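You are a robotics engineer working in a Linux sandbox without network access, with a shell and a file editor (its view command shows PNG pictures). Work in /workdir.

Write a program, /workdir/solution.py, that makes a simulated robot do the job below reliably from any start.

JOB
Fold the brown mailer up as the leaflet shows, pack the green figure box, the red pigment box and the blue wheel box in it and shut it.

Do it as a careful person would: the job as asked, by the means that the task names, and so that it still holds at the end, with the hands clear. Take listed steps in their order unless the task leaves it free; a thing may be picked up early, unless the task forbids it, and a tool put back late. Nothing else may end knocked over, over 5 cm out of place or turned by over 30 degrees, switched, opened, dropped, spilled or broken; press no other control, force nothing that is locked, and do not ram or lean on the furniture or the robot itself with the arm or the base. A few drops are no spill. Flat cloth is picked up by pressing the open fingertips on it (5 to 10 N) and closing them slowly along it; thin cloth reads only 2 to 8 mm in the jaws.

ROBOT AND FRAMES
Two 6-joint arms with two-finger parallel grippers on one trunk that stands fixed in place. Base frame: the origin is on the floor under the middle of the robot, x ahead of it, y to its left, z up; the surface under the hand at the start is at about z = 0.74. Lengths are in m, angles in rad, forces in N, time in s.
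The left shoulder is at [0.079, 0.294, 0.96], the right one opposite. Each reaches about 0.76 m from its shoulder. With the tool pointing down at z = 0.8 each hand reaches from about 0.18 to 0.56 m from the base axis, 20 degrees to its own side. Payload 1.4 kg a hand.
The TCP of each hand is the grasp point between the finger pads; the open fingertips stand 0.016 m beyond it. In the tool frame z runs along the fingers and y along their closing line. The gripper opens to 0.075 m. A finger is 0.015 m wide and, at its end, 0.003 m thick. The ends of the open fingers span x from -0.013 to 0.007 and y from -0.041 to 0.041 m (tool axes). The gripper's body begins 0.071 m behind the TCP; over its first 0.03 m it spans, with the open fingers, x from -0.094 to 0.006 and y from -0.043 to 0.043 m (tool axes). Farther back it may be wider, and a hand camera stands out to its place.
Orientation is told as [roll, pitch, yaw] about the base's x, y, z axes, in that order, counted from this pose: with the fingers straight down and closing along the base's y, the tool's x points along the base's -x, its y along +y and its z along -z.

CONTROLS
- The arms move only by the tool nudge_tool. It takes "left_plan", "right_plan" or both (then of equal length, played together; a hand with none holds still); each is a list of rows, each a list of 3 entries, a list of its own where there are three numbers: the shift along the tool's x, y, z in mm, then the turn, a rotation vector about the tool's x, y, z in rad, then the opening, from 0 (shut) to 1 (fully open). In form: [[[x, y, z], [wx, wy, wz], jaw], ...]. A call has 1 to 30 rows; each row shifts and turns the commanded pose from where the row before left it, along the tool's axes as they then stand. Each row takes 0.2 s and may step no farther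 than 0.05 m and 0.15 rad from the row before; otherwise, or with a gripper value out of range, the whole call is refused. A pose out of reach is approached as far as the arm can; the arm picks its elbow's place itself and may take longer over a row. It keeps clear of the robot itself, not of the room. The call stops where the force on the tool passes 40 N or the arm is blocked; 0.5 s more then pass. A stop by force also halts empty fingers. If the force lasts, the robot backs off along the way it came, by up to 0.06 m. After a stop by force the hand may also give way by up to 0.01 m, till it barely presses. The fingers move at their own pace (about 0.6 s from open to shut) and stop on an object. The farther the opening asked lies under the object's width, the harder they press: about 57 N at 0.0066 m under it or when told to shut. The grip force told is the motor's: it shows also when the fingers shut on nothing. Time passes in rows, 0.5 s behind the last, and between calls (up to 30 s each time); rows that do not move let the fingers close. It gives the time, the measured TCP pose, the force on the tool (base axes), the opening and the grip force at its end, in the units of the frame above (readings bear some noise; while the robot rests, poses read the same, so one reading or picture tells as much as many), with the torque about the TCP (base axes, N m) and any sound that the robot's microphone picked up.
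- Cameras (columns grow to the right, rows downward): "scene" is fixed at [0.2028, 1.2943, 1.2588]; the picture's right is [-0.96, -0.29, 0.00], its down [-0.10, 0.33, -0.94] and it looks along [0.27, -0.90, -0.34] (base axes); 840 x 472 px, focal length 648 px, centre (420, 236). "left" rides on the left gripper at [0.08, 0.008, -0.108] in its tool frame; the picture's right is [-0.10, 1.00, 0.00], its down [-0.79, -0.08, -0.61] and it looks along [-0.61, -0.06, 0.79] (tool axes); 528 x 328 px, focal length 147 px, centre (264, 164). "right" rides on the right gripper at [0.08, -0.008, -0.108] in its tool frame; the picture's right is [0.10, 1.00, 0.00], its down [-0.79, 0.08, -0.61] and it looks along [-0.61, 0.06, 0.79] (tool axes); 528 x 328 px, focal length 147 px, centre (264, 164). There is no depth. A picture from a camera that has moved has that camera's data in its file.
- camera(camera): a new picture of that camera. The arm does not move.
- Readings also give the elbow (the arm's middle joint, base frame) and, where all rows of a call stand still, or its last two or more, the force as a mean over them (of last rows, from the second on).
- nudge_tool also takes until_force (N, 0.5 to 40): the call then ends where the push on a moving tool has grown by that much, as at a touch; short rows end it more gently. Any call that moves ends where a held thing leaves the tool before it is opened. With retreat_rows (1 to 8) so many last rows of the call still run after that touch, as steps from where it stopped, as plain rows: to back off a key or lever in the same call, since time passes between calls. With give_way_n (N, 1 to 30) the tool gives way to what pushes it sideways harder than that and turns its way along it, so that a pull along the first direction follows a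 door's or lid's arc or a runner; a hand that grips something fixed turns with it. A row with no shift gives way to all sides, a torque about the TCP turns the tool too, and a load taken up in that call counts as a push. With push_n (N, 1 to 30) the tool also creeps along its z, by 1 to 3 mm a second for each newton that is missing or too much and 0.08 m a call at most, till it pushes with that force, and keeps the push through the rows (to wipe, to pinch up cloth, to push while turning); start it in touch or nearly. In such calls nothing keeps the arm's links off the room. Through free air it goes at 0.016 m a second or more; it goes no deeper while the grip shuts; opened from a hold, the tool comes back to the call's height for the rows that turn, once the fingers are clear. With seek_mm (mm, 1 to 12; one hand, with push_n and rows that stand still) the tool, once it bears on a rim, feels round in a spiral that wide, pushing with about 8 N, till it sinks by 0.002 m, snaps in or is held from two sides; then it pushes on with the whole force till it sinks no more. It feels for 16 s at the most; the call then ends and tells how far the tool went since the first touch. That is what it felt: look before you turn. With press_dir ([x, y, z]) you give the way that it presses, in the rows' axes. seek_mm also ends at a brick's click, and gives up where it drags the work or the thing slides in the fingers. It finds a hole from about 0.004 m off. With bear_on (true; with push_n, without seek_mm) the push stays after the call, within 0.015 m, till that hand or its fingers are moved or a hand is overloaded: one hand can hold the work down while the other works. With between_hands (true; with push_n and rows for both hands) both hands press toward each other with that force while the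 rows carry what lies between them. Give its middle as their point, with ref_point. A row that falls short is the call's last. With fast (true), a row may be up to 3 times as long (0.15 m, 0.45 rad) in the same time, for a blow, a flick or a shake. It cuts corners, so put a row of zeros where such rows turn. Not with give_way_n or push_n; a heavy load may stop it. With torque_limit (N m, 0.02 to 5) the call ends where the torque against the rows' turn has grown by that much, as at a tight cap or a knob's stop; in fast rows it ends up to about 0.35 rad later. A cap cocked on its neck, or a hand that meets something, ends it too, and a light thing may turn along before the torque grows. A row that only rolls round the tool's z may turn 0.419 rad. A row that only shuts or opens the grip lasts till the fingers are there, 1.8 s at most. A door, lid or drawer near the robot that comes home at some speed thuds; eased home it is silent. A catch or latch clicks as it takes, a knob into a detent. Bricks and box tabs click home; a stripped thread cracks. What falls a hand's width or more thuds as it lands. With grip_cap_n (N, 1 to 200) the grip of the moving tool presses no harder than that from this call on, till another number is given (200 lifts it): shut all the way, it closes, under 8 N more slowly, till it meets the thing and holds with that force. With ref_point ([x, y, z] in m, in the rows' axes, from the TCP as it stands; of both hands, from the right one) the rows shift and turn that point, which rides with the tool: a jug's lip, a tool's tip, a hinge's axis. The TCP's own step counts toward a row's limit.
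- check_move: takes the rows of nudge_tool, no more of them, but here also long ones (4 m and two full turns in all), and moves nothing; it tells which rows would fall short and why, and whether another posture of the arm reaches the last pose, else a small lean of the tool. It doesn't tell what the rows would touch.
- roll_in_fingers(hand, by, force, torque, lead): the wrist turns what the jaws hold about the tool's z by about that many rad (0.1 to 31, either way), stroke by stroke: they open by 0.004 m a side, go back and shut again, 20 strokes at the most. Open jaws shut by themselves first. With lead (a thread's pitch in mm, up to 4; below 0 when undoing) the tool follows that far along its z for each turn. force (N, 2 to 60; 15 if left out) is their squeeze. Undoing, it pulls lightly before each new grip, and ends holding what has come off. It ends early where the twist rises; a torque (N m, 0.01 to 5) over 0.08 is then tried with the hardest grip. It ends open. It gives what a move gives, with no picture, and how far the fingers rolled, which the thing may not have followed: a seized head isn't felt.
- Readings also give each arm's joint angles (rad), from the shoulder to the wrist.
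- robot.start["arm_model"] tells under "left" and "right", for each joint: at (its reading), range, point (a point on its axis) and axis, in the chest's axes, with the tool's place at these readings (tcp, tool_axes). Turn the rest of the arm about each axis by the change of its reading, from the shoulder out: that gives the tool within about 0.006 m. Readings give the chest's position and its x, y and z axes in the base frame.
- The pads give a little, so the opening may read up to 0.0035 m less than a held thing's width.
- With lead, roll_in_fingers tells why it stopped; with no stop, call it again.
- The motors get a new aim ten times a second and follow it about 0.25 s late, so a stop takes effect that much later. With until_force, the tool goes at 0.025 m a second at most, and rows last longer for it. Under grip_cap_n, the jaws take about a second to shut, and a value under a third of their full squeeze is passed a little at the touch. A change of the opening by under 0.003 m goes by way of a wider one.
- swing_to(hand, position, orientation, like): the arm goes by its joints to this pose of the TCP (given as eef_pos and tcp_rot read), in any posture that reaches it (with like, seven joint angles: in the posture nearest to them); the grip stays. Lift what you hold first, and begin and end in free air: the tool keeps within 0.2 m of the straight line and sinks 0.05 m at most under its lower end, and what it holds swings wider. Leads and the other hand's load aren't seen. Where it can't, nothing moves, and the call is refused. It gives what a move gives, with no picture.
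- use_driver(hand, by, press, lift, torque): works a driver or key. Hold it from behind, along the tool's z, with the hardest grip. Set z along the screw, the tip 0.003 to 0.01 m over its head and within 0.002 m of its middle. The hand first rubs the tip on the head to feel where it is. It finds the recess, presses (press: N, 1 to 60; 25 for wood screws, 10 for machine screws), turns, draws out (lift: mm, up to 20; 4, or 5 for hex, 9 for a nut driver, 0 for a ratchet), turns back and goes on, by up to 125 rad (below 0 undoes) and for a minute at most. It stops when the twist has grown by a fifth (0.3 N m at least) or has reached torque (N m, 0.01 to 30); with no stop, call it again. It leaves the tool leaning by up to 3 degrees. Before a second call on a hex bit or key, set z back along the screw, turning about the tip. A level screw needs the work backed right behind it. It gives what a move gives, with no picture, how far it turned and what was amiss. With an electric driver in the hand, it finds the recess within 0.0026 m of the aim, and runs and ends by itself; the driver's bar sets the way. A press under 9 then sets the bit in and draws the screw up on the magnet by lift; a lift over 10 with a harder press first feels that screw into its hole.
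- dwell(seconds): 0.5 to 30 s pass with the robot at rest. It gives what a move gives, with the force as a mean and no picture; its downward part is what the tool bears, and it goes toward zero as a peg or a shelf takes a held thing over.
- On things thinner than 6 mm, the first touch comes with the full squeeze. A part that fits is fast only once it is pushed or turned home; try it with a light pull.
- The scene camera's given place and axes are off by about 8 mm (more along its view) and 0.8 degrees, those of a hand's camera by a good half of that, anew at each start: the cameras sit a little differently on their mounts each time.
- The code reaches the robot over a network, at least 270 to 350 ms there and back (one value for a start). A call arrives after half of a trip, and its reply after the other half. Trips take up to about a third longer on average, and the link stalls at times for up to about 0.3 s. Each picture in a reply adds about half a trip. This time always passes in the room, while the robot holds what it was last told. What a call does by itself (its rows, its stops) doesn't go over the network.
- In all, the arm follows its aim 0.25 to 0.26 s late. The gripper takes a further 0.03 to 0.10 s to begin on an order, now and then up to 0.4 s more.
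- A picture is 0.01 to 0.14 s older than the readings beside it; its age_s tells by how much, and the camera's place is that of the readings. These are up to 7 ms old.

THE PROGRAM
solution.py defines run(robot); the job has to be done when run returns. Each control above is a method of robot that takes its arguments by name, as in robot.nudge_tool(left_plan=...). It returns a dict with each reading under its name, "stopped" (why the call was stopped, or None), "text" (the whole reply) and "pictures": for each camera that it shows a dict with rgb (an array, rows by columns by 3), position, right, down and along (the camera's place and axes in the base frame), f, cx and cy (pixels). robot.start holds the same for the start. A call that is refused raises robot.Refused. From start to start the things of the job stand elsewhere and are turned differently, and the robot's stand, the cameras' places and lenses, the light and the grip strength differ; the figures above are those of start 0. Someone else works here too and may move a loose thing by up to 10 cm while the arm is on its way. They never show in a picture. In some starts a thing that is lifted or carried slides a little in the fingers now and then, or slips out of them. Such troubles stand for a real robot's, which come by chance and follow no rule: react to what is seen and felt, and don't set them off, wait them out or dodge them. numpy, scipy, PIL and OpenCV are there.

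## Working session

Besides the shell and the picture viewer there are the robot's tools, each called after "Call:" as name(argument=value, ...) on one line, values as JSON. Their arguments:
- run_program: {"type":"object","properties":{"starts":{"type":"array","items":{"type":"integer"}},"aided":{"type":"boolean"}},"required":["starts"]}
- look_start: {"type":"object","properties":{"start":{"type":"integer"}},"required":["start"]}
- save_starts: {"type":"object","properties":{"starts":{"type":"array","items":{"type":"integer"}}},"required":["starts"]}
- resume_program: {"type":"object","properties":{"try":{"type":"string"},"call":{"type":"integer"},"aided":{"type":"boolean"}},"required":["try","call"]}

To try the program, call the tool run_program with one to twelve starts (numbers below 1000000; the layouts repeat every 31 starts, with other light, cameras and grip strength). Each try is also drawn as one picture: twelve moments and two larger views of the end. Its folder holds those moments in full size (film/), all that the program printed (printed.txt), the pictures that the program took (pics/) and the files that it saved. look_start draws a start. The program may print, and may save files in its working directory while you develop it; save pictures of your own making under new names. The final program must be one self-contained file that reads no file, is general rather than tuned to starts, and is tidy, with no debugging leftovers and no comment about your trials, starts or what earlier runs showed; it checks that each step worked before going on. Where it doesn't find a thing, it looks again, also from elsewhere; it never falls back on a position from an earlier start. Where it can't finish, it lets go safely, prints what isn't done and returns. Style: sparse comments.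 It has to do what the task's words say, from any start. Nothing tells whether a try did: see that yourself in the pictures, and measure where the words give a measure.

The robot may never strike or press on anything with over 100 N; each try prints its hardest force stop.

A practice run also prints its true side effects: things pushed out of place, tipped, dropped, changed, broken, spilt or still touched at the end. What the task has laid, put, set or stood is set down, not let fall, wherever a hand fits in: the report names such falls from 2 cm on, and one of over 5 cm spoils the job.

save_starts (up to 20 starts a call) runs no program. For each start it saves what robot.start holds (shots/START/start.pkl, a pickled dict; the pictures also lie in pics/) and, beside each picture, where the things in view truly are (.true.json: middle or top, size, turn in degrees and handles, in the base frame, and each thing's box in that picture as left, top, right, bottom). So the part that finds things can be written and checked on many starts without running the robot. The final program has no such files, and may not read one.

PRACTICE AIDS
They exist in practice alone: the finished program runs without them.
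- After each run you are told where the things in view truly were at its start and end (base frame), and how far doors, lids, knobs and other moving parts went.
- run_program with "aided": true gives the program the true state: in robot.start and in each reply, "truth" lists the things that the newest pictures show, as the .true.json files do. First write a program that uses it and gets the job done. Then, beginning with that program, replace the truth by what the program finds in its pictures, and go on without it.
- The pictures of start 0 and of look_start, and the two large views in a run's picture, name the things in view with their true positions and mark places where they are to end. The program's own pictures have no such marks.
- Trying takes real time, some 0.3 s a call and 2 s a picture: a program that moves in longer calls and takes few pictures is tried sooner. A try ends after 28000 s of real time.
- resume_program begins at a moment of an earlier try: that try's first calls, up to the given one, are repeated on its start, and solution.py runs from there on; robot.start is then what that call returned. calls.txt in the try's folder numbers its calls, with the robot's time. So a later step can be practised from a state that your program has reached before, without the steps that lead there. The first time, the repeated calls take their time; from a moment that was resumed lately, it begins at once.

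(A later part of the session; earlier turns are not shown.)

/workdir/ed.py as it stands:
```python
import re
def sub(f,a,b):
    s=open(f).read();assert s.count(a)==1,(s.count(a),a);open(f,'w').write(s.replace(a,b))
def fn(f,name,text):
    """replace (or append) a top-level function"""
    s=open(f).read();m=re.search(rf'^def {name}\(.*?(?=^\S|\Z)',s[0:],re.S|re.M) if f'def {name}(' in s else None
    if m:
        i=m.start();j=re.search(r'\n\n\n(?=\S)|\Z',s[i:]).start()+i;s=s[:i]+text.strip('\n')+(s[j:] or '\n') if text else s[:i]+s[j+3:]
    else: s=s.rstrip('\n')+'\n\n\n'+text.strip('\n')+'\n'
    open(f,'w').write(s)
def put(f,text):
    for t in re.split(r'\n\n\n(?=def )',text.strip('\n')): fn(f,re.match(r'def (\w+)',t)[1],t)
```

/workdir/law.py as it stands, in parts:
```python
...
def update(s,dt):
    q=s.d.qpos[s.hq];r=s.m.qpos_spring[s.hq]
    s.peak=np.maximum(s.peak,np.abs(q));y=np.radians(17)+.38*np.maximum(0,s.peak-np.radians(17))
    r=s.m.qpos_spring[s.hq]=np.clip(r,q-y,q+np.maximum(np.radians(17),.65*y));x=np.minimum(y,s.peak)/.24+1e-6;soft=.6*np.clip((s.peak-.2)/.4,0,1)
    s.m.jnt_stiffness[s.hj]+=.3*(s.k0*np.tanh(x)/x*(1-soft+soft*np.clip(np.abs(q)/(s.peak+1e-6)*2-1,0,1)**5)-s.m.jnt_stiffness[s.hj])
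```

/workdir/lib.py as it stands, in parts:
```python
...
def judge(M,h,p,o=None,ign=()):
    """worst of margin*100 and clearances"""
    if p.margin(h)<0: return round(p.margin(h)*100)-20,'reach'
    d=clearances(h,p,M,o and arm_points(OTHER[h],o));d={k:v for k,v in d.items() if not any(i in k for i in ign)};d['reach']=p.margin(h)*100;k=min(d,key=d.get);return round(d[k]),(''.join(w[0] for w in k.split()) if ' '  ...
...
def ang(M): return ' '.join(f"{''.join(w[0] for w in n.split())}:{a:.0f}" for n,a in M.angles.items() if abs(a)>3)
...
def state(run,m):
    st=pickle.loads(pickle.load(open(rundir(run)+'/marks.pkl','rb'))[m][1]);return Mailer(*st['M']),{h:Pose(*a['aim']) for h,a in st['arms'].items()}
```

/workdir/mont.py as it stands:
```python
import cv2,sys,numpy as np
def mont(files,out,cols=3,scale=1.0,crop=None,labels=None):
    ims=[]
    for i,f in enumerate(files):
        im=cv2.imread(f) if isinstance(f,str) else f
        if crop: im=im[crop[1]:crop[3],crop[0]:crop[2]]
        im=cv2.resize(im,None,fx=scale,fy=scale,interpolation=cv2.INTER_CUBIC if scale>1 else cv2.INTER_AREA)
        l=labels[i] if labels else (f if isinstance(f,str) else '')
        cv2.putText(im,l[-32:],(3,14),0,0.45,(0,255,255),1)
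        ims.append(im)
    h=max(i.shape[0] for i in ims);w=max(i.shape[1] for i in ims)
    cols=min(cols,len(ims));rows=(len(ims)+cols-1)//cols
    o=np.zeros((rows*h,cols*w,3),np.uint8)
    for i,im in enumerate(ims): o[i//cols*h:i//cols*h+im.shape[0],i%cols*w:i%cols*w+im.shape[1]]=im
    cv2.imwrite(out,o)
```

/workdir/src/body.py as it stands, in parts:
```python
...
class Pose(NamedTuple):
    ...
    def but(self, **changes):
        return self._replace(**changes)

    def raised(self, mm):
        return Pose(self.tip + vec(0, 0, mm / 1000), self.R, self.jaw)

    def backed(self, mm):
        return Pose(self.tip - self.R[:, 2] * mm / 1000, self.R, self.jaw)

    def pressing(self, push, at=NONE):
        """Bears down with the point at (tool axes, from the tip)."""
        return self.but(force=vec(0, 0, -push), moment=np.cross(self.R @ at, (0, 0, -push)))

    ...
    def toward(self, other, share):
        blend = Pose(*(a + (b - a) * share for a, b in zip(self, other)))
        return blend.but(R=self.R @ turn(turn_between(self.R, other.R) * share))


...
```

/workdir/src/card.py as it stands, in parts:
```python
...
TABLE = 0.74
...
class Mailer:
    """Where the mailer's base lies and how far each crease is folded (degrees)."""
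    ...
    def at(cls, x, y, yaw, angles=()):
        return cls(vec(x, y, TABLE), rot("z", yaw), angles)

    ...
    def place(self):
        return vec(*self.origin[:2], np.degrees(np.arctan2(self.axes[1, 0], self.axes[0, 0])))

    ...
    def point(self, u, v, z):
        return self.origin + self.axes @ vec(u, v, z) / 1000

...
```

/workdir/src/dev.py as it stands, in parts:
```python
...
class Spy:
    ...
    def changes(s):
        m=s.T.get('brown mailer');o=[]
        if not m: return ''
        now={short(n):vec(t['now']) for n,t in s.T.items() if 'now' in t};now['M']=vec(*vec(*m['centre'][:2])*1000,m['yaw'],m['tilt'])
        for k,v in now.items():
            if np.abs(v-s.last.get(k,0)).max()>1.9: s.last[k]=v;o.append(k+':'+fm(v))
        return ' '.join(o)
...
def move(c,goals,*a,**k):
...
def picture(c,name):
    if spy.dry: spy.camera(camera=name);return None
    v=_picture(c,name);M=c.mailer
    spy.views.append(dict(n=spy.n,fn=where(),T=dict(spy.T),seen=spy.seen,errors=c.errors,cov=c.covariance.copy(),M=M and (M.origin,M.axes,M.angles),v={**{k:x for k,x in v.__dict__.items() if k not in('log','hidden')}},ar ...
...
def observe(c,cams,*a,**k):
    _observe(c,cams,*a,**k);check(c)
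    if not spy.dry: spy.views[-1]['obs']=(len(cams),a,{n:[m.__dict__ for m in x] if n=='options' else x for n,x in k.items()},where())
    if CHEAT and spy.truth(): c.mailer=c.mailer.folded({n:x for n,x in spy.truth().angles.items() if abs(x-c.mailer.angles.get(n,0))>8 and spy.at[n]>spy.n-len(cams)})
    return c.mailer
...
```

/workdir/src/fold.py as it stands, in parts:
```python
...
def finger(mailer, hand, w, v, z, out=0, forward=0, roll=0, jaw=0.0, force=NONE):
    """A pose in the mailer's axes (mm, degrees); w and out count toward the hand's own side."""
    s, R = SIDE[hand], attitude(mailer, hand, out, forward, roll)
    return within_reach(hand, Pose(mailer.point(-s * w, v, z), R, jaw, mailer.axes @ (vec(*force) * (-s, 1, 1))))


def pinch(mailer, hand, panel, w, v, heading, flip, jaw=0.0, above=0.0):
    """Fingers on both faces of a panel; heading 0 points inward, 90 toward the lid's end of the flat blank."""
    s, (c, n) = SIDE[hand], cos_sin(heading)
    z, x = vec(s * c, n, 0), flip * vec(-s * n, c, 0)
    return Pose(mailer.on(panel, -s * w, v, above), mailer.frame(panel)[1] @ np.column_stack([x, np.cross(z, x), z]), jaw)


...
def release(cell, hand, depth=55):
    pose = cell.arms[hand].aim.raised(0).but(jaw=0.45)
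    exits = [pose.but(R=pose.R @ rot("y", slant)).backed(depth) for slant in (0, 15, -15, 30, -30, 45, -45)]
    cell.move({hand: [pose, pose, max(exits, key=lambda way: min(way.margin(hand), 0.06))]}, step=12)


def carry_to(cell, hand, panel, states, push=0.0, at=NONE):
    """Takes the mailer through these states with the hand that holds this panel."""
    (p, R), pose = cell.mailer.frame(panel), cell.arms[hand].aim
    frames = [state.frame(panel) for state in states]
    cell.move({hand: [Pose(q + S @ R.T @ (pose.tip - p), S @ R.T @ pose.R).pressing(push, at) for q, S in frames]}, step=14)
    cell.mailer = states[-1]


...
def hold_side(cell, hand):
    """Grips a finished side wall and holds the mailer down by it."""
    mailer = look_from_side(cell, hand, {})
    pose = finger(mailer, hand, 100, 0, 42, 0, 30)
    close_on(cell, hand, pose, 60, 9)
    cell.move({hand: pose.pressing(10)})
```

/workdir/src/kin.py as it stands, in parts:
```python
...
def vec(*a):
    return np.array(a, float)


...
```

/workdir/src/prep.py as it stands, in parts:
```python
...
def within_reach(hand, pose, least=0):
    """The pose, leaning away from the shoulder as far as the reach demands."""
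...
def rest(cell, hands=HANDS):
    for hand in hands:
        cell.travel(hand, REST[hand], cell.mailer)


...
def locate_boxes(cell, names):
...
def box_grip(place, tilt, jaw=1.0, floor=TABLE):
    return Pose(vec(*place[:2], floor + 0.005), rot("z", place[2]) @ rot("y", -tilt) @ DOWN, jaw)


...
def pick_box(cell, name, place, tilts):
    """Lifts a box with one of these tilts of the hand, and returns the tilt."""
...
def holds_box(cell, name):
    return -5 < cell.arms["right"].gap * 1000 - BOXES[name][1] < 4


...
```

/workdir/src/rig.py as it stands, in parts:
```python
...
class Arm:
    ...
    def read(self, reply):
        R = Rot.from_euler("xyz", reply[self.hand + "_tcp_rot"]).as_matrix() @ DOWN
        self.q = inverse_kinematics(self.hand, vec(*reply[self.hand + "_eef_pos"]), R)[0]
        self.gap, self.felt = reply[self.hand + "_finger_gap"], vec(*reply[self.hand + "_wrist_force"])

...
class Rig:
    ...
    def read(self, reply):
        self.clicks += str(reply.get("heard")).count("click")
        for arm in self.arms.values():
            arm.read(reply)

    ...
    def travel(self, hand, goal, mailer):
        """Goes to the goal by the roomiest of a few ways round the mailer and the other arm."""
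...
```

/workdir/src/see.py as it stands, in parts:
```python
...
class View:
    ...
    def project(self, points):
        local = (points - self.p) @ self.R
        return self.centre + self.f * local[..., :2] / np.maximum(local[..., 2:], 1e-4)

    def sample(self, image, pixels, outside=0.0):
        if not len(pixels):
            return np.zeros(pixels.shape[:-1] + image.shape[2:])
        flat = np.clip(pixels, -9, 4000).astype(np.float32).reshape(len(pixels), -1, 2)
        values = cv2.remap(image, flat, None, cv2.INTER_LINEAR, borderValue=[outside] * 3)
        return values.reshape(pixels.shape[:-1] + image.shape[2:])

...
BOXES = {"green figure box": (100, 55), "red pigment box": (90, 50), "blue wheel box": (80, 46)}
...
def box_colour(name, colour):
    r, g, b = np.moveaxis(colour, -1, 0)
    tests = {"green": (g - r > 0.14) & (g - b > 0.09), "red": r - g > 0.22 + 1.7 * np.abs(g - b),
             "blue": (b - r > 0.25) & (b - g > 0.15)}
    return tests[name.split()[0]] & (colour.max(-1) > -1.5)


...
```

```bash
cd /workdir && cat src/fold.py src/dev.py lib.py; cat src/steps.py
```

```text
HANDOVER, STATION = vec(0.44, 0.035, -126), vec(0.45, 0.025, -93)


def attitude(mailer, hand, out=0, forward=0, roll=0):
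    """Fingers down, the hand leaning out to its own side and pointing forward to the lid by so many degrees."""
    return mailer.axes @ rot("y", -SIDE[hand] * out) @ rot("x", forward) @ rot("z", 90 - SIDE[hand] * roll) @ DOWN


def finger(mailer, hand, w, v, z, out=0, forward=0, roll=0, jaw=0.0, force=NONE):
    """A pose in the mailer's axes (mm, degrees); w and out count toward the hand's own side."""
    s, R = SIDE[hand], attitude(mailer, hand, out, forward, roll)
    return within_reach(hand, Pose(mailer.point(-s * w, v, z), R, jaw, mailer.axes @ (vec(*force) * (-s, 1, 1))))


def pinch(mailer, hand, panel, w, v, heading, flip, jaw=0.0, above=0.0):
    """Fingers on both faces of a panel; heading 0 points inward, 90 toward the lid's end of the flat blank."""
    s, (c, n) = SIDE[hand], cos_sin(heading)
    z, x = vec(s * c, n, 0), flip * vec(-s * n, c, 0)
    return Pose(mailer.on(panel, -s * w, v, above), mailer.frame(panel)[1] @ np.column_stack([x, np.cross(z, x), z]), jaw)


def hold_down(cell, hand, pose, push=14):
    cell.travel(hand, pose.raised(22), cell.mailer)
    cell.move({hand: [pose, pose.but(force=vec(0, 0, -push / 2))]}, step=6)
    missing = np.clip(push - cell.arms[hand].felt[2], 0, push)
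    cell.move({hand: pose.but(force=vec(0, 0, -push / 2 - 0.8 * missing))})


def lift_off(cell, hand, mm=30):
    pose = cell.arms[hand].aim
    cell.move({hand: [pose.raised(0), pose.raised(mm)]}, step=10)


def raise_wing(cell):
    """Presses a fingertip against the edge of the right lid wing and lifts it by friction, to get a handle."""
    hold_down(cell, "left", finger(cell.mailer, "left", 66, 175, 5, 28, 25), 12)

    def on_arc(radius, angle, lean, inward=0.0, upward=0.0):
        c, s = cos_sin(angle)
        return finger(cell.mailer, "right", 92.5 + radius * c, 207, radius * s, -lean, 12,
                      force=(-inward * c - upward * s, 0, upward * c - inward * s))

    def engage(radius, lean, push):
        return [on_arc(radius, 0, lean), on_arc(radius, 0, lean, 0, -3), on_arc(66, 0, lean, 1.5, -3), on_arc(66, 0, lean, push, -3)]

    cell.travel("right", on_arc(76, 0, 6).raised(30), cell.mailer)
    cell.observe(["right"])
    if cell.mailer.angles["right lid wing"] < 10:
        cell.move({"right": engage(76, 6, 6.5)}, step=4)
        cell.move({"right": [on_arc(66, angle, 6 + 0.6 * angle, 5.5, 1.8) for angle in range(0, 51, 10)]
                   + [on_arc(85, 45, 25), on_arc(90, 15, 0)]}, step=14)
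    cell.move({"right": engage(80, -8, 5)}, step=5)
    cell.move({"right": [on_arc(60, angle, -8 + 0.3 * angle, 3 - angle / 25, 1.8) for angle in range(0, 76, 15)]
               + [on_arc(65, 30, 0), on_arc(95, 25, 0)]}, step=12)
    lift_off(cell, "left")
    cell.mailer = cell.mailer.folded({"right lid wing": 35})
    cell.observe(["right", "scene"], {"right lid wing": (0, 70)})


def wing_grip(mailer, wall, lid, wing, push=0.0, twist=0.0, heading=-35, jaw=0.0):
    """The right hand on the right lid wing with back wall, lid and wing at these angles, pushing the wall forward."""
    state = mailer.folded({"back wall": wall, "lid": lid, "right lid wing": wing})
    pose = pinch(state, "right", "right lid wing", 124, 198, heading, -1, jaw)
    return pose.but(force=state.frame("back wall")[1][:, 2] * push, moment=mailer.axes[:, 0] * twist)


def fold_back_wall(cell):
    """Takes the lid by its wing and bends the back wall far past upright, so that it springs back to upright."""
    mailer, wing = cell.mailer, cell.mailer.angles["right lid wing"]
    hold_down(cell, "left", finger(mailer, "left", -45, -38, 5, 20, 28, 70), 13)
    near = wing_grip(mailer, 0, 0, wing, heading=0, jaw=0.45)
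    cell.travel("right", near.backed(55), mailer)
    cell.move({"right": [near.backed(12), wing_grip(mailer, 0, 0, 50, heading=-20, jaw=0.25), wing_grip(mailer, 3, 0, 56, jaw=0.15)]
               + [wing_grip(mailer, 3, 0, 56)] * 3}, step=8)
    check_hold(cell, "right")
    cell.move({"right": [wing_grip(mailer, *stage) for stage in (
        (20, 0, 45, 2, 0), (50, 0, 25, 2, -0.1), (90, 0, 0, 2.5, -0.12), (105, -15, -12, 7, -0.65), (120, -30, -15, 7, -0.6),
        (135, -45, -15, 7, -0.55), (150, -60, -15, 7, -0.45), (160, -72, -15, 7, -0.35))]}, step=12)
    cell.move({"right": [wing_grip(mailer, *stage) for stage in ((140, -62, -10, 5, -0.3), (110, -50, 0, 3, -0.2), (86, -40, 12))]}, step=12)
    cell.mailer = mailer.folded({"back wall": 86, "lid": -40, "right lid wing": 12})
    lift_off(cell, "left", 60)


def front_grip(mailer, jaw=0.0):
    return pinch(mailer, "left", "front wall", 55, -104, 56, -1, jaw)


def close_on(cell, hand, pose, depth=50, thickness=3):
    """Slides the open jaws over a panel and shuts them."""
    cell.travel(hand, pose.but(jaw=0.6).backed(depth), cell.mailer)
    cell.move({hand: [pose.but(jaw=0.5)] + [pose] * 4}, step=10)
    check_hold(cell, hand, thickness)


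def check_hold(cell, hand, thickness=3):
    if abs(cell.arms[hand].gap * 1000 - thickness) > 2.2:
        raise Trouble(f"the {hand} hand has no hold of the card")


def release(cell, hand, depth=55):
    pose = cell.arms[hand].aim.raised(0).but(jaw=0.45)
    exits = [pose.but(R=pose.R @ rot("y", slant)).backed(depth) for slant in (0, 15, -15, 30, -30, 45, -45)]
    cell.move({hand: [pose, pose, max(exits, key=lambda way: min(way.margin(hand), 0.06))]}, step=12)


def carry_to(cell, hand, panel, states, push=0.0, at=NONE):
    """Takes the mailer through these states with the hand that holds this panel."""
    (p, R), pose = cell.mailer.frame(panel), cell.arms[hand].aim
    frames = [state.frame(panel) for state in states]
    cell.move({hand: [Pose(q + S @ R.T @ (pose.tip - p), S @ R.T @ pose.R).pressing(push, at) for q, S in frames]}, step=14)
    cell.mailer = states[-1]


def fold_front_wall(cell):
    """The right hand, still on the wing, tips the blank back so that the left can take the front wall and bend it up."""
    def tipped(place, tilt, front):
        return Mailer.at(*place, cell.mailer.angles).folded({"front wall": front}).tilted("x", -tilt, (0, 61.5, 0))

    rest(cell, ["left"])
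    options = [tipped(HANDOVER, tilt, 0).folded({"back wall": 36 + tilt, "lid": -32, "left back ear": -8, "right back ear": -8}) for tilt in (25, 17, 9)]
    carry_to(cell, "right", "right lid wing", options[:1])
    cell.travel("left", front_grip(cell.mailer, 0.5).backed(30).raised(115), cell.mailer)
    cell.observe(["left", "scene"], mm=10, degrees=5, tilt=5, options=options)
    close_on(cell, "left", front_grip(cell.mailer))
    release(cell, "right")
    rest(cell, ["right"])
    carry_to(cell, "left", "front wall", [tipped(HANDOVER, 24, 10), tipped(STATION, 22, 22), tipped(STATION, 0, 58)])
    carry_to(cell, "left", "front wall", [tipped(STATION, 0, wall) for wall in (60, 85, 115, 85, 62)], push=5)
    release(cell, "left")
    cell.mailer = cell.mailer.folded({"back wall": 68, "lid": -32, "front wall": 56})


def hold_front(cell, hand, panel="front wall"):
    """Takes the front wall, or its folded ear, and stands the wall upright."""
    spot = (65, -104, 62, 1) if panel == "front wall" else (126, -106, 90, -1)
    cell.travel(hand, pinch(cell.mailer, hand, panel, *spot, 0.5).backed(70), cell.mailer)
    mailer = cell.observe([hand, "scene"], {"front wall": (35, 95)})
    close_on(cell, hand, pinch(mailer, hand, panel, *spot))
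    carry_to(cell, hand, panel, [mailer.folded({"front wall": 88})], push=6)


def ear_stroke(mailer, hand, wall, end):
    """The fingertip's way round the end of an ear and on until the ear is bent so far."""
    ear, standing = f"{hand} {wall} ear", mailer.angles[wall + " wall"]
    stages = {"back": ((-10, standing, 92, 58, 0), (45, 87, 98, 48, 28), (90, 88, 110, 42, 32), (135, 88, 110, 10, 35), (167, 85, 108, 12, 40)),
              "front": ((-10, standing, -101, 38, 25), (90, standing, -101, 30, 28), (167, standing, -101, 22, 20))}[wall]

    def behind(angle, w=144, gap=5):
        upright, v, out, forward = (np.interp(angle, np.transpose(stages)[0], column) for column in np.transpose(stages)[1:])
        state = mailer.folded({ear: angle, wall + " wall": upright})
        push = state.frame(ear)[1][:, 2] * max(angle, 0) / 80 * (gap == 5)
        return within_reach(hand, Pose(state.on(ear, -SIDE[hand] * w, v, -gap), attitude(mailer, hand, out, forward), force=push))

    start = mailer.angles[ear]
    return [behind(start, 180, 20), behind(start, 148, 16)] + [behind(angle) for angle in np.linspace(start, end, 11)]


def fold_ear(cell, hand, wall, end=167):
    ear = f"{hand} {wall} ear"
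    stroke = ear_stroke(look_from_side(cell, hand, {ear: (-50, 120)}), hand, wall, end)
    cell.travel(hand, stroke[0].raised(25), cell.mailer)
    cell.move({hand: stroke + [stroke[-1].raised(0), stroke[-2].backed(55)]}, step=10)
    cell.mailer = cell.mailer.folded({ear: 0.6 * end - 10})


def side_stroke(mailer, hand):
    """The open hand's way: the inner finger lifts the side wall and rolls it in, the outer one backs it."""
    s, inner, poses = SIDE[hand], f"{hand} inner wall", []
    for outer, top, bend, reach, out, forward, gap, push in (
            (12, 0, 0, 52, 45, 0, 10, 0), (35, 0, 0, 52, 48, 5, 40, 1), (60, 3, 3, 46, 50, 15, 70, 1), (88, 6, 6, 38, 50, 28, 75, 1.5),
            (90, 25, 10, 38, 45, 36, 75, 3), (90, 48, 15, 39, 35, 42, 75, 3.5), (90, 68, 22, 41, 24, 46, 70, 3.5),
            (90, 82, 38, 42, 12, 46, 58, 3), (90, 90, 55, 42, 4, 46, 43, 2), (90, 88, 72, 42, 0, 46, 28, 0), (90, 74, 106, 39, 0, 46, 10, 0)):
        state = mailer.folded({f"{hand} outer wall": outer, f"{hand} wall top": top, inner: bend})
        pose = Pose(state.on(inner, -s * (183 + reach), 10, -2), attitude(mailer, hand, out, forward), gap / 75, state.frame(inner)[1][:, 2] * push)
        poses.append(pose.by_finger(s * mailer.axes[:, 0]))
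    return poses


def roll_side(cell, hand):
    mailer = look_from_side(cell, hand, {f"{hand} outer wall": (10, 60)})
    stroke = side_stroke(mailer, hand)
    under = stroke[0].toward(stroke[1], 0.4)
    cell.travel(hand, under.backed(45), mailer)
    cell.move({hand: [under] + stroke[1:] + stroke[-1:]}, step=7)
    cell.mailer = mailer.folded({f"{hand} {panel}": 90 for panel in ("outer wall", "wall top", "inner wall", "front ear", "back ear")})


def hold_back(cell):
    """Draws the back wall upright by its half-folded left ear."""
    ear = "left back ear"
    mailer = look_from_side(cell, "left", {"back wall": (45, 95), ear: (20, 120)})
    close_on(cell, "left", pinch(mailer, "left", ear, 114, 84, -35, -1), 70)
    carry_to(cell, "left", ear, [mailer.folded({"back wall": wall, ear: angle}) for wall, angle in ((63, 70), (63, 88), (76, 97), (86, 100))])
    carry_to(cell, "left", ear, [mailer.folded({"back wall": 91, ear: 100})], 14, 0.5 * CAMERA_MOUNT)


def seat_side(cell, hand):
    """Presses the tabs of the rolled wall into their slots with the palm."""
    pose = cell.arms[hand].aim.raised(-6)
    cell.move({hand: [pose.pressing(push, PALM_EDGE) for push in (6, 18, 18)]}, step=4)
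    cell.move({hand: [pose.pressing(18, PALM_EDGE).but(jaw=0.2)] * 3})


def look_from_side(cell, hand, creases):
    cell.travel(hand, finger(cell.mailer, hand, 180, -10, 130, 28, 15), cell.mailer)
    return cell.observe([hand, "scene"], creases)


def hook_front(cell):
    """Swings the held ear in until the camera's mount rests on the front wall: one hand then keeps both walls up."""
    hold_front(cell, "right", "right front ear")
    mailer, ear = cell.mailer, "left back ear"
    carry_to(cell, "left", ear, [mailer.folded({"back wall": wall, ear: angle}) for wall, angle in ((82, 100), (84, 120))])
    carry_to(cell, "left", ear, [mailer.folded({"back wall": 91, ear: 121})], 14, 0.65 * CAMERA_MOUNT)
    release(cell, "right")


def release_front(cell, hand):
    carry_to(cell, hand, "front wall", [cell.mailer.folded({"front wall": 58})], push=2)
    release(cell, hand)


def raise_side(cell, hand):
    """The other hand tips the mailer so that this one gets a finger under the side wall and bends it up."""
    holder, s = OTHER[hand], SIDE[hand]
    mailer = look_from_side(cell, hand, {f"{hand} back ear": (30, 130), f"{hand} front ear": (30, 130)})
    stroke, holding = side_stroke(mailer, hand), cell.arms[holder].aim
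    cell.travel(hand, stroke[0].but(tip=stroke[0].tip + mailer.axes @ (-0.04 * s, 0, 0.02)), mailer)
    carry_to(cell, holder, "base", [mailer.tilted("y", 13 * s, (103 * s, 0, 0))], 8, 0.4 * CAMERA_MOUNT)
    cell.move({hand: [stroke[0], stroke[0].toward(stroke[1], 0.6)]}, step=10)
    cell.move({holder: holding}, step=10)
    cell.mailer = mailer.folded({f"{hand} outer wall": 30})
    cell.move({hand: [stroke[1], stroke[2].toward(stroke[3], 0.3), stroke[1], stroke[0].toward(stroke[1], 0.6).backed(45)]}, step=14)


def hold_side(cell, hand):
    """Grips a finished side wall and holds the mailer down by it."""
    mailer = look_from_side(cell, hand, {})
    pose = finger(mailer, hand, 100, 0, 42, 0, 30)
    close_on(cell, hand, pose, 60, 9)
    cell.move({hand: pose.pressing(10)})


import pickle, sys, time, traceback, base64
def fm(a,n=0): return ','.join(f'{x:.{n}f}' for x in a)
def short(n): return ''.join(w[0] for w in n.split())
class Spy:
    def __init__(s,robot):
        s.robot=robot;s.start=robot.start;s.Refused=robot.Refused;s.n=RESUME[0] if RESUME else 0;s.T={};s.at=dict.fromkeys(PANELS,-9);s.out=open('log.txt','w');s.marks={};s.views=[];s.calls=[];s.note(s.start);s.dry='hq' in robot.__dict__;s.cell=None;s.last={};s.quiet=0
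    def note(s,r):
        s.seen=[]
        for t in r.get('truth') or []: n=t['name'].replace('brown mailer ','');s.T[n]=t;s.at[n]=s.n;s.seen.append(n)
        s.t=r.get('t',getattr(s,'t',0))
    def say(s,*a): print(*a,file=s.out,flush=True)
    def truth(s):
        if s.dry: b=s.robot.d.body('brown mailer');R=b.xmat.reshape(3,3).copy();return Mailer(b.xpos-R[:,2]*.0014,R,{n:t['now'] for n,t in s.T.items() if 'now' in t})
        m=s.T.get('brown mailer');return m and Mailer.at(*m['centre'][:2],m['yaw'],{n:t['now'] for n,t in s.T.items() if 'now' in t})
    def changes(s):
        m=s.T.get('brown mailer');o=[]
        if not m: return ''
        now={short(n):vec(t['now']) for n,t in s.T.items() if 'now' in t};now['M']=vec(*vec(*m['centre'][:2])*1000,m['yaw'],m['tilt'])
            if np.abs(v-s.last.get(k,0)).max()>1.9: s.last[k]=v;o.append(k+':'+fm(v))
        return ' '.join(o)
    def __getattr__(s,k):
        def call(**kw):
            r=getattr(s.robot,k)(**kw);s.n+=1;s.note(r)
            if k!='camera':
                s.calls.append((s.n,{k:v for k,v in r.items() if k!='pictures'},{h:tuple(a.aim) for h,a in s.cell.arms.items()}))
                for l in r['text'].split('\n'):
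                    if not l.startswith(('t:','left_','right_','chest','left joints','right joints','stops so far')) and 'as was asked' not in l: s.say(' TXT',l[:200])
            return r
        return call
def say(*a): spy.say(*a)
def mark(name):
    c=spy.cell;M=c.mailer
    st=dict(cell={k:v for k,v in c.__dict__.items() if k not in('robot','arms','mailer')},M=M and (M.origin,M.axes,M.angles),arms={h:{**a.__dict__,'aim':tuple(a.aim)} for h,a in c.arms.items()},T=spy.T)
    spy.marks[name]=(spy.n,pickle.dumps(st));say('==',name,spy.n,f't{spy.t}')
    if spy.dry: pickle.dump((spy.robot.state(),spy.marks[name]),open(name+'.mark','wb'))
def where():
    f=sys._getframe(2)
    while f.f_code.co_name in('travel','rest','move'): f=f.f_back
    return f.f_code.co_name[:12]
_move=Rig.move
def move(c,goals,*a,**k):
    tr=sys._getframe(1).f_code.co_name=='travel'
    if SPLIT and not tr and where() in SPLIT and any(isinstance(g,list) for g in goals.values()):
        G={h:g if isinstance(g,list) else [g] for h,g in goals.items()}
        for i in range(max(map(len,G.values()))): move(c,{h:g[min(i,len(g)-1)] for h,g in G.items()},*a,**k)
        return
    try: _move(c,goals,*a,**k)
    finally:
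        ch=spy.changes();M=c.mailer
        if M and (ch or not tr and not spy.quiet):
            say(where(),*[f"{h[0].upper()}{fm((a.pose.tip-M.origin)@M.axes*1000)} e{fm((a.pose.tip-a.aim.tip)@M.axes*1000)} F{fm(a.felt@M.axes)}"+(f" g{a.gap*1000:.2g}" if a.gap>.0003 else '') for h,a in c.arms.items() if h in goals],ch)
Rig.move=move
_picture=Cell.picture
def picture(c,name):
    if spy.dry: spy.camera(camera=name);return None
    v=_picture(c,name);M=c.mailer
    spy.views.append(dict(n=spy.n,fn=where(),T=dict(spy.T),seen=spy.seen,errors=c.errors,cov=c.covariance.copy(),M=M and (M.origin,M.axes,M.angles),v={**{k:x for k,x in v.__dict__.items() if k not in('log','hidden')}},arms={h:tuple(a.pose) for h,a in c.arms.items()}));return v
Cell.picture=picture
def dry_patches():
    G=globals()
    def fit(c,*a,**k): c.mailer=spy.truth();c.support=1;return 1
    Cell.fit=fit;Cell.scan=lambda *a,**k:None;G['find_blank']=lambda v:spy.truth();G['find_box']=lambda v,n,floor=0:vec(*spy.T[n]['centre'][:2],spy.T[n]['yaw'])
def check(c):
    T=spy.truth()
    if T and not spy.dry: say(' est-true',fm((c.mailer.place-T.place)*[1e3,1e3,1],1),*[f'{short(n)}{c.mailer.angles.get(n,0)-a:+.0f}' for n,a in T.angles.items() if abs(c.mailer.angles.get(n,0)-a)>3 and spy.at[n]>spy.n-3],f's{c.support:.2f}')
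_observe=Cell.observe;CHEAT=1
def observe(c,cams,*a,**k):
    _observe(c,cams,*a,**k);check(c)
    if not spy.dry: spy.views[-1]['obs']=(len(cams),a,{n:[m.__dict__ for m in x] if n=='options' else x for n,x in k.items()},where())
    if CHEAT and spy.truth(): c.mailer=c.mailer.folded({n:x for n,x in spy.truth().angles.items() if abs(x-c.mailer.angles.get(n,0))>8 and spy.at[n]>spy.n-len(cams)})
    return c.mailer
Cell.observe=observe
job=globals().get('run')
def run(robot):
    global spy
    spy=Spy(robot);c=spy.cell=Cell(spy)
    if spy.dry: dry_patches()
    st=getattr(robot,'botstate',None) if spy.dry else RESUME and base64.b64decode(RESUME[1])
    if st:
        st=pickle.loads(st);c.mailer=st['M'] and Mailer(*st['M']);spy.T={**st['T'],**spy.T};c.__dict__.update(st['cell'])
        for h,a in st['arms'].items(): c.arms[h].__dict__.update({**a,'aim':Pose(*a['aim'])})
    elif spy.dry: c.mailer=spy.truth()
    say('start',spy.changes())
    try: main(c)
    except (Trouble,robot.Refused) as e: say('TROUBLE',str(e)[:150],[f.name+':'+str(f.lineno) for f in traceback.extract_tb(e.__traceback__)][1:-2])
    except Exception: say(repr(sys.exc_info()[1]),[f.name+':'+str(f.lineno) for f in traceback.extract_tb(sys.exc_info()[2])][1:])
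    mark('end');pickle.dump(spy.marks,open('marks.pkl','wb'))
    if not spy.dry: pickle.dump(spy.views,open('views.pkl','wb'));pickle.dump(spy.calls,open('calls.pkl','wb'))
import sys;sys.path.insert(0,"/workdir")
for f in open('/workdir/parts').read().split(): exec(compile(open(f'/workdir/src/{f}.py').read(),f'/workdir/src/{f}.py','exec'))
import pickle,glob,time,top
from mont import mont
np.set_printoptions(suppress=True,linewidth=190,precision=1)
def draw(v,M,reach=3,sc=1):
    im=v.rgb[...,::-1].copy();im[v.hidden>0]=im[v.hidden>0]//2+np.uint8([60,0,0]);im=cv2.resize(im,None,fx=sc,fy=sc);F=M.frames()
    pa,fl,px,out,w=match_edges(v,F,reach)
    for q,k in zip(v.project(carry(F,pa,fl)),w): cv2.circle(im,tuple(np.int32(((q+.5)*sc-.5)*8)),8,(0,255,0) if k else (0,0,255),-1,16,3)
    return im
class Shot:
    def __init__(s,n): s.start=top.start(n)
    def camera(s,camera): return s.start
def truecam(c,v,M):
    c.expect(M,.01,.01);c.fit([v],(30,20,12,8,5,3,3));return c.support
def rundir(run): return glob.glob(f'/workdir/runs/{run}*')[0]
def records(run): return pickle.load(open(rundir(run)+'/views.pkl','rb'))
def revive(r):
    v=View.__new__(View);v.__dict__.update(r['v']);v.log=np.log(cv2.GaussianBlur(v.rgb.astype(np.float32),(0,0),.6)+6);v.hidden=np.zeros(v.rgb.shape[:2],np.uint8)
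    for h,p in r['arms'].items(): v.hide_arm(h,Pose(*p))
    v.balance();m=r['T']['brown mailer'];v.T=Mailer.at(*m['centre'][:2],m['yaw'],{n:t['now'] for n,t in r['T'].items() if 'now' in t});v.M=r['M'] and Mailer(*r['M']);v.r=r;return v
def judge(M,h,p,o=None,ign=()):
    """worst of margin*100 and clearances"""
    if p.margin(h)<0: return round(p.margin(h)*100)-20,'reach'
    d=clearances(h,p,M,o and arm_points(OTHER[h],o));d={k:v for k,v in d.items() if not any(i in k for i in ign)};d['reach']=p.margin(h)*100;k=min(d,key=d.get);return round(d[k]),(''.join(w[0] for w in k.split()) if ' ' in k else k)
def observations(run):
    """(cell, views, args, kwargs, truth) for each observe call of a run; cell.picture replays"""
    R=records(run)
    for i,r in enumerate(R):
        if 'obs' in r:
            n,a,k,_=r['obs'];vs=[revive(x) for x in R[i-n+1:i+1]];c=Cell.__new__(Cell);c.errors,c.covariance,c.mailer=r['errors'],r['cov'].copy(),vs[0].M;c.picture={v.name:v for v in vs}.get
            k={**k,**({'options':[Mailer(**m) for m in k['options']]} if 'options' in k else {})};yield c,vs,a,k,vs[-1].T
def tilt(M): return np.degrees(np.arccos(min(1,M.axes[2,2])))
def ang(M): return ' '.join(f"{''.join(w[0] for w in n.split())}:{a:.0f}" for n,a in M.angles.items() if abs(a)>3)
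PN='hand wrist motor fore f1 f2 f3 f4 palm stalk cam'.split()
def near(a,b,n=1):
    """closest parts of left pose a and right pose b"""
    return sorted((round((cdist(x,y).min()-r-s)*1e3),PN[i],PN[j]) for i,(x,r) in enumerate(arm_parts('left',a)) for j,(y,s) in enumerate(arm_parts('right',b)))[:n]
def commanded(h,p):
    A=Arm(h);A.aim=p;A.command=(p.tip,p.R);A.row_to(p);return Pose(A.command[0]+A.command[1]@TIP,A.command[1],p.jaw)
def state(run,m):
    st=pickle.loads(pickle.load(open(rundir(run)+'/marks.pkl','rb'))[m][1]);return Mailer(*st['M']),{h:Pose(*a['aim']) for h,a in st['arms'].items()}
def wingup(b,h='right',o='left'):
    W=h+' lid wing';see(b,h)
    mv(b,h,(170,195,60,0,28));hold(b,o,62,185,28,33,0)
    for fh in (7,9,5):
        see(b,h);flift(b,h,92.5,64,200,62,fwd=28,fh=fh,split=False);see(b,h)
        if b.T[W]['now']>17: break
    else: raise SystemExit
    unhold(b,o)
def wingpinch(b,h='right',o='left'):
    W=h+' lid wing';hold(b,o,-45,-38,20,28,70,14);M=look(b,'scene');st(b,'wing',h)
    def g(be,psi,**k): return pinch(M.folded({W:be}),h,W,124,198,-psi,-1,**k)
    b.go(**{h:[g(42,20,jaw=.6,back=70,off=10),g(42,20,jaw=.6,back=42,off=-12)]});b.go(**{h:[g(46,22,jaw=.6,back=15,off=0),g(58,35,jaw=.4)]},step=.008)
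    b.go(**{h:[g(58,35)]*2},rows=3);st(b,f"pinch {b.r[h+'_finger_gap']}",h)
def backwall(b,h='right',o='left'):
    W=h+' lid wing';M=look(b,'scene')
    def g(th,lam,be,**k): return pinch(M.folded({'back wall':th,'lid':lam,W:be}),h,W,124,198,-35,-1,**k)
    def to(*ks):
        for k in ks: b.go(**{h:g(*k[:3],F=rot('x',k[0])@vec(0,k[5] if len(k)>5 else 0,k[3]),Mu=k[4])},step=.012);st(b,k,h)
    to((20,0,45,2,0),(50,0,25,2,-.1),(90,0,0,2.5,-.12),(105,-15,-12,7,-.65),(120,-30,-15,7,-.6),(135,-45,-15,7,-.55),(150,-60,-15,7,-.45),(160,-72,-15,7,-.35));see(b,'scene')
    to((140,-62,-10,5,-.3),(110,-50,0,3,-.2),(88,-42,10,0,0))
def dragto(b,x,y,yaw):
    for i in range(4):
        a=look(b,'left').place;d=vec(x,y,yaw)-a
        if np.hypot(*d[:2])<.012 and abs(d[2])<4: break
        drag(b,*(a+d*1.15),dict(left=(80,0,15,5,0),right=(60,105,25,0,0)))
```

```bash
cd /workdir && ls runs | tail -3; ls runs/074*; ls runs/074*/film; cat last.py | head -30; ls; cat dry.py | head -60
```

```text
072_start21
073_start21
074_start21
calls.pkl
calls.txt
film
film.png
log.txt
marks.pkl
pics
printed.txt
solution.py
views.pkl
00_637s.png
01_661s.png
02_661s.png
03_674s.png
04_690s.png
05_705s.png
06_705s.png
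07_722s.png
08_760s.png
09_761s.png
10_761s.png
11_761s.png
import sys,glob,os
from mont import *
import argparse
ap=argparse.ArgumentParser();ap.add_argument('-r',default='');ap.add_argument('-c',default='scene');ap.add_argument('-s',type=float,default=1);ap.add_argument('-n',type=int,default=3);ap.add_argument('-crop',default='');ap.add_argument('-i',default='1:');ap.add_argument('-q',action='store_true');ap.add_argument('-o',default='a')
a=ap.parse_args()
d=sorted(glob.glob(f'runs/{a.r}*'),key=lambda p:int(p.split('/')[1].split('_')[0]))[-1];print(d)
if not a.q and os.path.exists(d+'/log.txt'): print(open(d+'/log.txt').read())
fs=sorted(glob.glob(f'{d}/film/*.png')) if a.c=='film' else sorted(glob.glob(f'{d}/pics/*{a.c}.png'),key=lambda p:int(os.path.basename(p).split('_')[0]))
fs=eval(f'fs[{a.i}]') if ':' in a.i else [fs[int(i)] for i in a.i.split(',')]
mont(fs,f'v/{a.o}.png',a.n,a.s,eval(a.crop) if a.crop else None,labels=[os.path.basename(f) for f in fs])
bak
calls.py
chk.py
design.py
dry
dry.py
ed.py
exp
last.py
law.py
lg
lib.py
mk
mont.py
old
parts
pics
runs
seq1
shots
sim.py
solution.py
src
start0
top.py
v
vis.py
x
import sys,os,runpy,time,argparse
sys.path.insert(0,'/workdir')
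from sim import *
from mont import mont
ap=argparse.ArgumentParser();ap.add_argument('start',type=int);ap.add_argument('-p',default='None');ap.add_argument('-e',type=float,default=0);ap.add_argument('-v',default='');ap.add_argument('-n',type=int,default=4);ap.add_argument('-nb',action='store_true');ap.add_argument('-load');ap.add_argument('-save');ap.add_argument('-t',type=int,default=60);ap.add_argument('-i',default=':');ap.add_argument('-f',default='solution.py')
ap.add_argument('-real');a=ap.parse_args();s=Sim(a.start,eval(a.p),a.nb);s.every=a.e
if a.v: s.views=eval(a.v)
os.makedirs('/workdir/dry',exist_ok=True);os.chdir('/workdir/dry');t00=time.time()
if a.load: st,(_,s.botstate)=pickle.load(open(a.load+'.mark','rb'));s.load(st)
if a.real:
    import glob
    run,call=a.real.split(':');st=pickle.loads(pickle.load(open(glob.glob(f'/workdir/runs/{run}*/marks.pkl')[0],'rb'))[call][1]);T=st['T']
    for n,t in T.items():
        k=n.replace('brown mailer ','')
        if k in HINGE: i=s.m.joint(k).qposadr[0];s.d.qpos[i]=s.m.qpos_spring[i]=np.radians(t['now']);s.peak[list(HINGE).index(k)]=np.radians(abs(t['now'])/.62+17)*(abs(t['now'])>5)
        elif k in ['brown mailer']+[b[0] for b in s.boxes]: i=s.m.jnt_qposadr[s.m.body(n).jntadr[0]];y=np.radians(t['yaw'])/2;s.d.qpos[i:i+7]=[*t['centre'][:2],t['centre'][2]+.0005,np.cos(y),0,0,np.sin(y)]
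    for i,h in enumerate(HANDS):
        q=st['arms'][h]['q']+st['arms'][h]['offsets'];s.d.qpos[s.qa[h]]=q;s.qc[h]=q;s.cmd[h]=forward_kinematics(h,q)[:2];g=st['arms'][h]['gap'];s.jaw[h]=g/.075;s.d.ctrl[7*i+6]=g/2
        for k in(1,-1): s.d.qpos[s.m.joint(f'{h}f{k}').qposadr[0]]=g/2
    s.run(.2);s.start=s.read();s.start['pictures']={'scene':s.scene}
try: runpy.run_path('/workdir/'+a.f)['run'](s)
finally:
    print(''.join(open('log.txt').readlines()[-a.t:]),'sim',round(s.d.time),'real',round(time.time()-t00));s.snap('end')
    fr=eval(f's.frames[{a.i}]');mont([f for _,f in fr],'/workdir/v/d.png',a.n,1,labels=[l for l,_ in fr])
```

View /workdir/runs/074_start21/film.png

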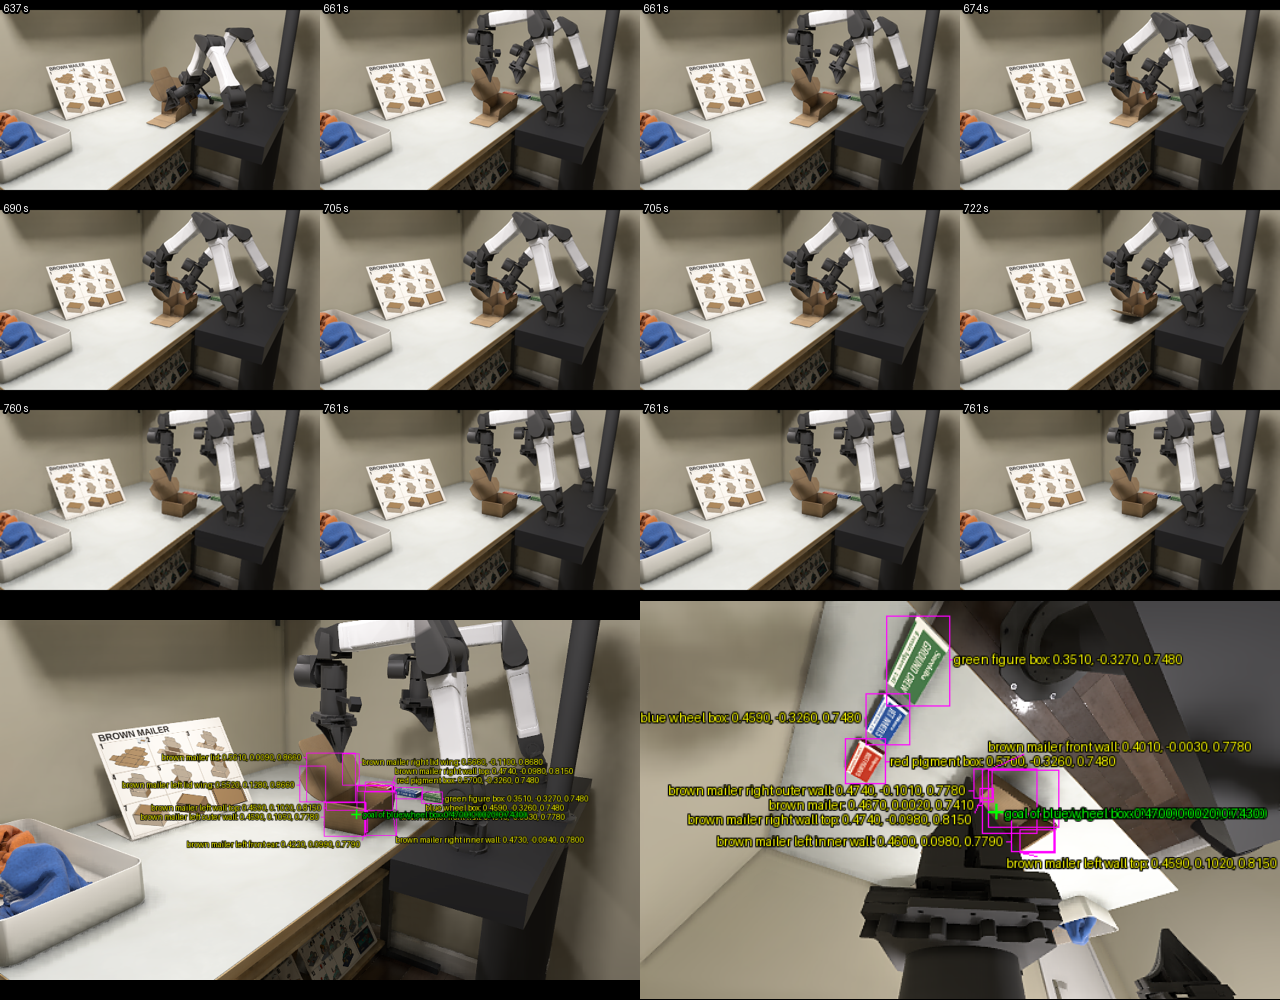

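```bash
cd /workdir
cat > /tmp/a.py <<'E'
exec(open('/workdir/lib.py').read())
M0,A=state('074','end');print(ang(M0))
an={**M0.angles,'lid':-30,'front wall':84,'back wall':88.5}
for pl in ((.45,.025,-93),(.42,0,-105),(.40,-.03,-110),(.42,-.03,-110),(.42,.0,-120),(.40,0,-100),(.42,-.06,-100)):
    M=Mailer.at(*pl,an);print(pl)
    for flip in (0,180):
        o=[]
        for tilt in (-10,0,10,20):
            r=[]
            for z in (3,35,100):
                c=M.point(-15 if flip==0 else 15,0,0);p=box_grip(vec(*c[:2],pl[2]+flip),tilt,.85,TABLE+z/1000);r.append(judge(M,'right',p,ign=('table',)))
            o.append((tilt,min(r)))
        print('  flip',flip,o)
    print('  lid',[(h,f,judge(M,'right',pinch(M,'right','lid',68,243,h,f),ign=('lid','tuck'))[0],judge(M,'right',pinch(M,'right','lid',68,243,h,f).backed(50),ign=('lid','tuck'))[0]) for f in(1,-1) for h in(-10,-25,-40)])
    print('  hold',judge(M,'left',finger(M,'left',100,0,42,0,30),ign=('left',)))
E
python /tmp/a.py; python - <<'E'
import pickle,glob
for d in glob.glob('/workdir/runs/035*'): print(d);print(''.join(l for l in open(d+'/log.txt') if 'pick' in l or 'clear' in l)[:900])
E
```

```text
fw:85 bw:89 l:-31 lfe:83 lbe:86 low:93 lwt:82 liw:94 rfe:82 rbe:82 rlw:8 row:87 rwt:78 riw:95
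(0.45, 0.025, -93)
  flip 0 [(-10, (-37, 'reach')), (0, (-42, 'reach')), (10, (-47, 'reach')), (20, (-74, 'reach'))]
  flip 180 [(-10, (-83, 'reach')), (0, (-37, 'reach')), (10, (8, 'bw')), (20, (8, 'bw'))]
  lid [(-10, 1, -82, -20), (-25, 1, 3, -51), (-40, 1, -86, -122), (-10, -1, 15, -28), (-25, -1, -96, -132), (-40, -1, -174, -212)]
  hold (38, 'fw')
(0.42, 0, -105)
  flip 0 [(-10, (-59, 'reach')), (0, (-63, 'reach')), (10, (-68, 'reach')), (20, (-74, 'reach'))]
  flip 180 [(-10, (-39, 'reach')), (0, (9, 'bw')), (10, (8, 'bw')), (20, (8, 'bw'))]
  lid [(-10, 1, -127, -90), (-25, 1, -50, -20), (-40, 1, -23, 10), (-10, -1, 24, 16), (-25, -1, 35, 33), (-40, -1, -20, -46)]
  hold (38, 'fw')
(0.4, -0.03, -110)
  flip 0 [(-10, (-66, 'reach')), (0, (-69, 'reach')), (10, (-74, 'reach')), (20, (-80, 'reach'))]
  flip 180 [(-10, (0, 'liw')), (0, (9, 'bw')), (10, (8, 'bw')), (20, (8, 'bw'))]
  lid [(-10, 1, -128, -84), (-25, 1, -51, 3), (-40, 1, -24, 14), (-10, -1, 24, 15), (-25, -1, 35, 33), (-40, -1, 33, 4)]
  hold (38, 'fw')
(0.42, -0.03, -110)
  flip 0 [(-10, (-63, 'reach')), (0, (-67, 'reach')), (10, (-72, 'reach')), (20, (-77, 'reach'))]
  flip 180 [(-10, (-24, 'reach')), (0, (9, 'bw')), (10, (8, 'bw')), (20, (8, 'bw'))]
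  lid [(-10, 1, -128, -88), (-25, 1, -51, 1), (-40, 1, -24, 13), (-10, -1, 24, 16), (-25, -1, 35, 33), (-40, -1, 23, -30)]
  hold (38, 'fw')
(0.42, 0.0, -120)
  flip 0 [(-10, (-89, 'reach')), (0, (-91, 'reach')), (10, (-94, 'reach')), (20, (-97, 'reach'))]
  flip 180 [(-10, (-47, 'reach')), (0, (9, 'bw')), (10, (8, 'bw')), (20, (8, 'bw'))]
  lid [(-10, 1, -99, -110), (-25, 1, -105, -80), (-40, 1, -65, -45), (-10, -1, 45, 34), (-25, -1, 46, 40), (-40, -1, 58, 53)]
  hold (38, 'fw')
(0.4, 0, -100)
  flip 0 [(-10, (-53, 'reach')), (0, (-57, 'reach')), (10, (-62, 'reach')), (20, (-69, 'reach'))]
  flip 180 [(-10, (-23, 'reach')), (0, (9, 'bw')), (10, (8, 'bw')), (20, (8, 'bw'))]
  lid [(-10, 1, -108, -48), (-25, 1, -30, 18), (-40, 1, 9, -25), (-10, -1, 18, 12), (-25, -1, 34, 12), (-40, -1, -38, -61)]
  hold (38, 'fw')
(0.42, -0.06, -100)
  flip 0 [(-10, (-37, 'reach')), (0, (-42, 'reach')), (10, (-49, 'reach')), (20, (-56, 'reach'))]
  flip 180 [(-10, (0, 'liw')), (0, (9, 'bw')), (10, (8, 'bw')), (20, (8, 'bw'))]
  lid [(-10, 1, -34, 9), (-25, 1, 24, -31), (-40, 1, -29, -71), (-10, -1, 12, -32), (-25, -1, -24, -64), (-40, -1, -67, -105)]
  hold (38, 'fw')
/workdir/runs/035_start12
== cleared 101 t209.2

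/workdir/runs/035_start21
== cleared 74 t168.2
```

```bash
cd /workdir && echo "kin card body see rig track prep fold pack" > parts && cat > src/pack.py <<'E'


PACKING_PLACE = vec(0.412, -0.02, -112)


def shift_tray(cell, place):
    hold_side(cell, "left")
    mailer = cell.mailer
    carry_to(cell, "left", "base", [Mailer.at(*stop, mailer.angles) for stop in np.linspace(mailer.place, place, 3)], push=2)
    release(cell, "left", 70)
    rest(cell, ["left"])


def over_tray(mailer, u, v, z, tilt, jaw):
    return box_grip(vec(*mailer.point(u, v, 0)[:2], mailer.place[2] + 180), tilt, jaw).raised(z)


def lies_in_tray(cell, name):
    cell.travel("right", over_tray(cell.mailer, -25, -10, 100, 10, 1.0), cell.mailer)
    view = cell.picture("right")
    spots = np.array([cell.mailer.point(u, v, 35) for u in range(-90, 91, 4) for v in range(-56, 57, 4)])
    return box_colour(name, view.sample(view.log, view.project(spots))).sum() * 16 > 0.2 * np.prod(BOXES[name])


def pack_box(cell, name, floor):
    """Carries a box round the lid and sets it down in the middle of the tray, floor mm above the table."""
    tilt = pick_box(cell, name, locate_boxes(cell, [name])[name], (10, 20, 30))
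    lifted = cell.arms["right"].aim.raised(45)
    beside = within_reach("right", lifted.but(tip=cell.mailer.point(265, 70, 100)))
    cell.move({"right": [lifted, beside] + [over_tray(cell.mailer, u, -10, 95, tilt, lifted.jaw) for u in (160, 15)]}, step=24)
    if holds_box(cell, name):
        down = over_tray(cell.observe(["right", "scene"]), 15, -2, floor, tilt, lifted.jaw)
        free = down.but(jaw=(BOXES[name][1] + 7) / 75)
        cell.move({"right": [down.raised(90 - floor), down, down.pressing(2), free, free, free, free.raised(100 - floor)]}, step=10)
E
cat > /tmp/a.py <<'E'
exec(open('/workdir/lib.py').read())
M0,A=state('074','end');M=Mailer.at(*PACKING_PLACE,M0.angles)
for x,tilt in ((.35,10),(.46,10),(.57,10),(.57,20),(.62,30)):
    l=box_grip(vec(x,-.325,0),tilt,.6).raised(95);b=within_reach("right", l.but(tip=M.point(265, 70, 100)));P=[l,b]+[over_tray(M,u,-10,95,tilt,.6) for u in(160,15)]+[over_tray(M,15,-2,3,tilt,.8)]
    print(x,tilt,[min(judge(M,'right',a.toward(b,k),ign=('table',)) for k in np.linspace(0,1,7)) for a,b in zip(P,P[1:])])
print(judge(M,'right',over_tray(M,-25,-10,100,10,1.)))
E
python /tmp/a.py
```

```text
0.35 10 [(43, 'rlw'), (28, 'rlw'), (24, 'rwt'), (12, 'bw')]
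0.46 10 [(43, 'rlw'), (28, 'rlw'), (24, 'rwt'), (12, 'bw')]
0.57 10 [(11, 'reach'), (28, 'rlw'), (24, 'rwt'), (12, 'bw')]
0.57 20 [(48, 'rlw'), (39, 'rlw'), (23, 'rwt'), (12, 'bw')]
0.62 30 [(50, 'rlw'), (52, 'rlw'), (22, 'rwt'), (12, 'bw')]
(35, 'fw')
```

```bash
cd /workdir && python - <<'E'
from ed import *
sub('dev',"        for k,v in now.items():","        now.update({n[:3].upper():vec(*vec(*t['centre'])*1000,t['yaw'],t.get('tilt',0)) for n,t in s.T.items() if n in BOXES})\n        for k,v in now.items():")
E
./x 'shift_tray(c,PACKING_PLACE);look_from_side(c,"right",{});mark("s")
for i,n in enumerate(BOXES):
    pack_box(c,n,3+16*i);say(n,lies_in_tray(c,n),spy.changes());mark(n[0])
rest(c)' -r 074:end
```

```text
resume 074_start21 313Traceback (most recent call last):
  File "<stdin>", line 2, in <module>
  File "/workdir/ed.py", line 3, in sub
    s=open(f).read();assert s.count(a)==1,(s.count(a),a);open(f,'w').write(s.replace(a,b))
      ~~~~^^^
FileNotFoundError: [Errno 2] No such file or directory: 'dev'
```

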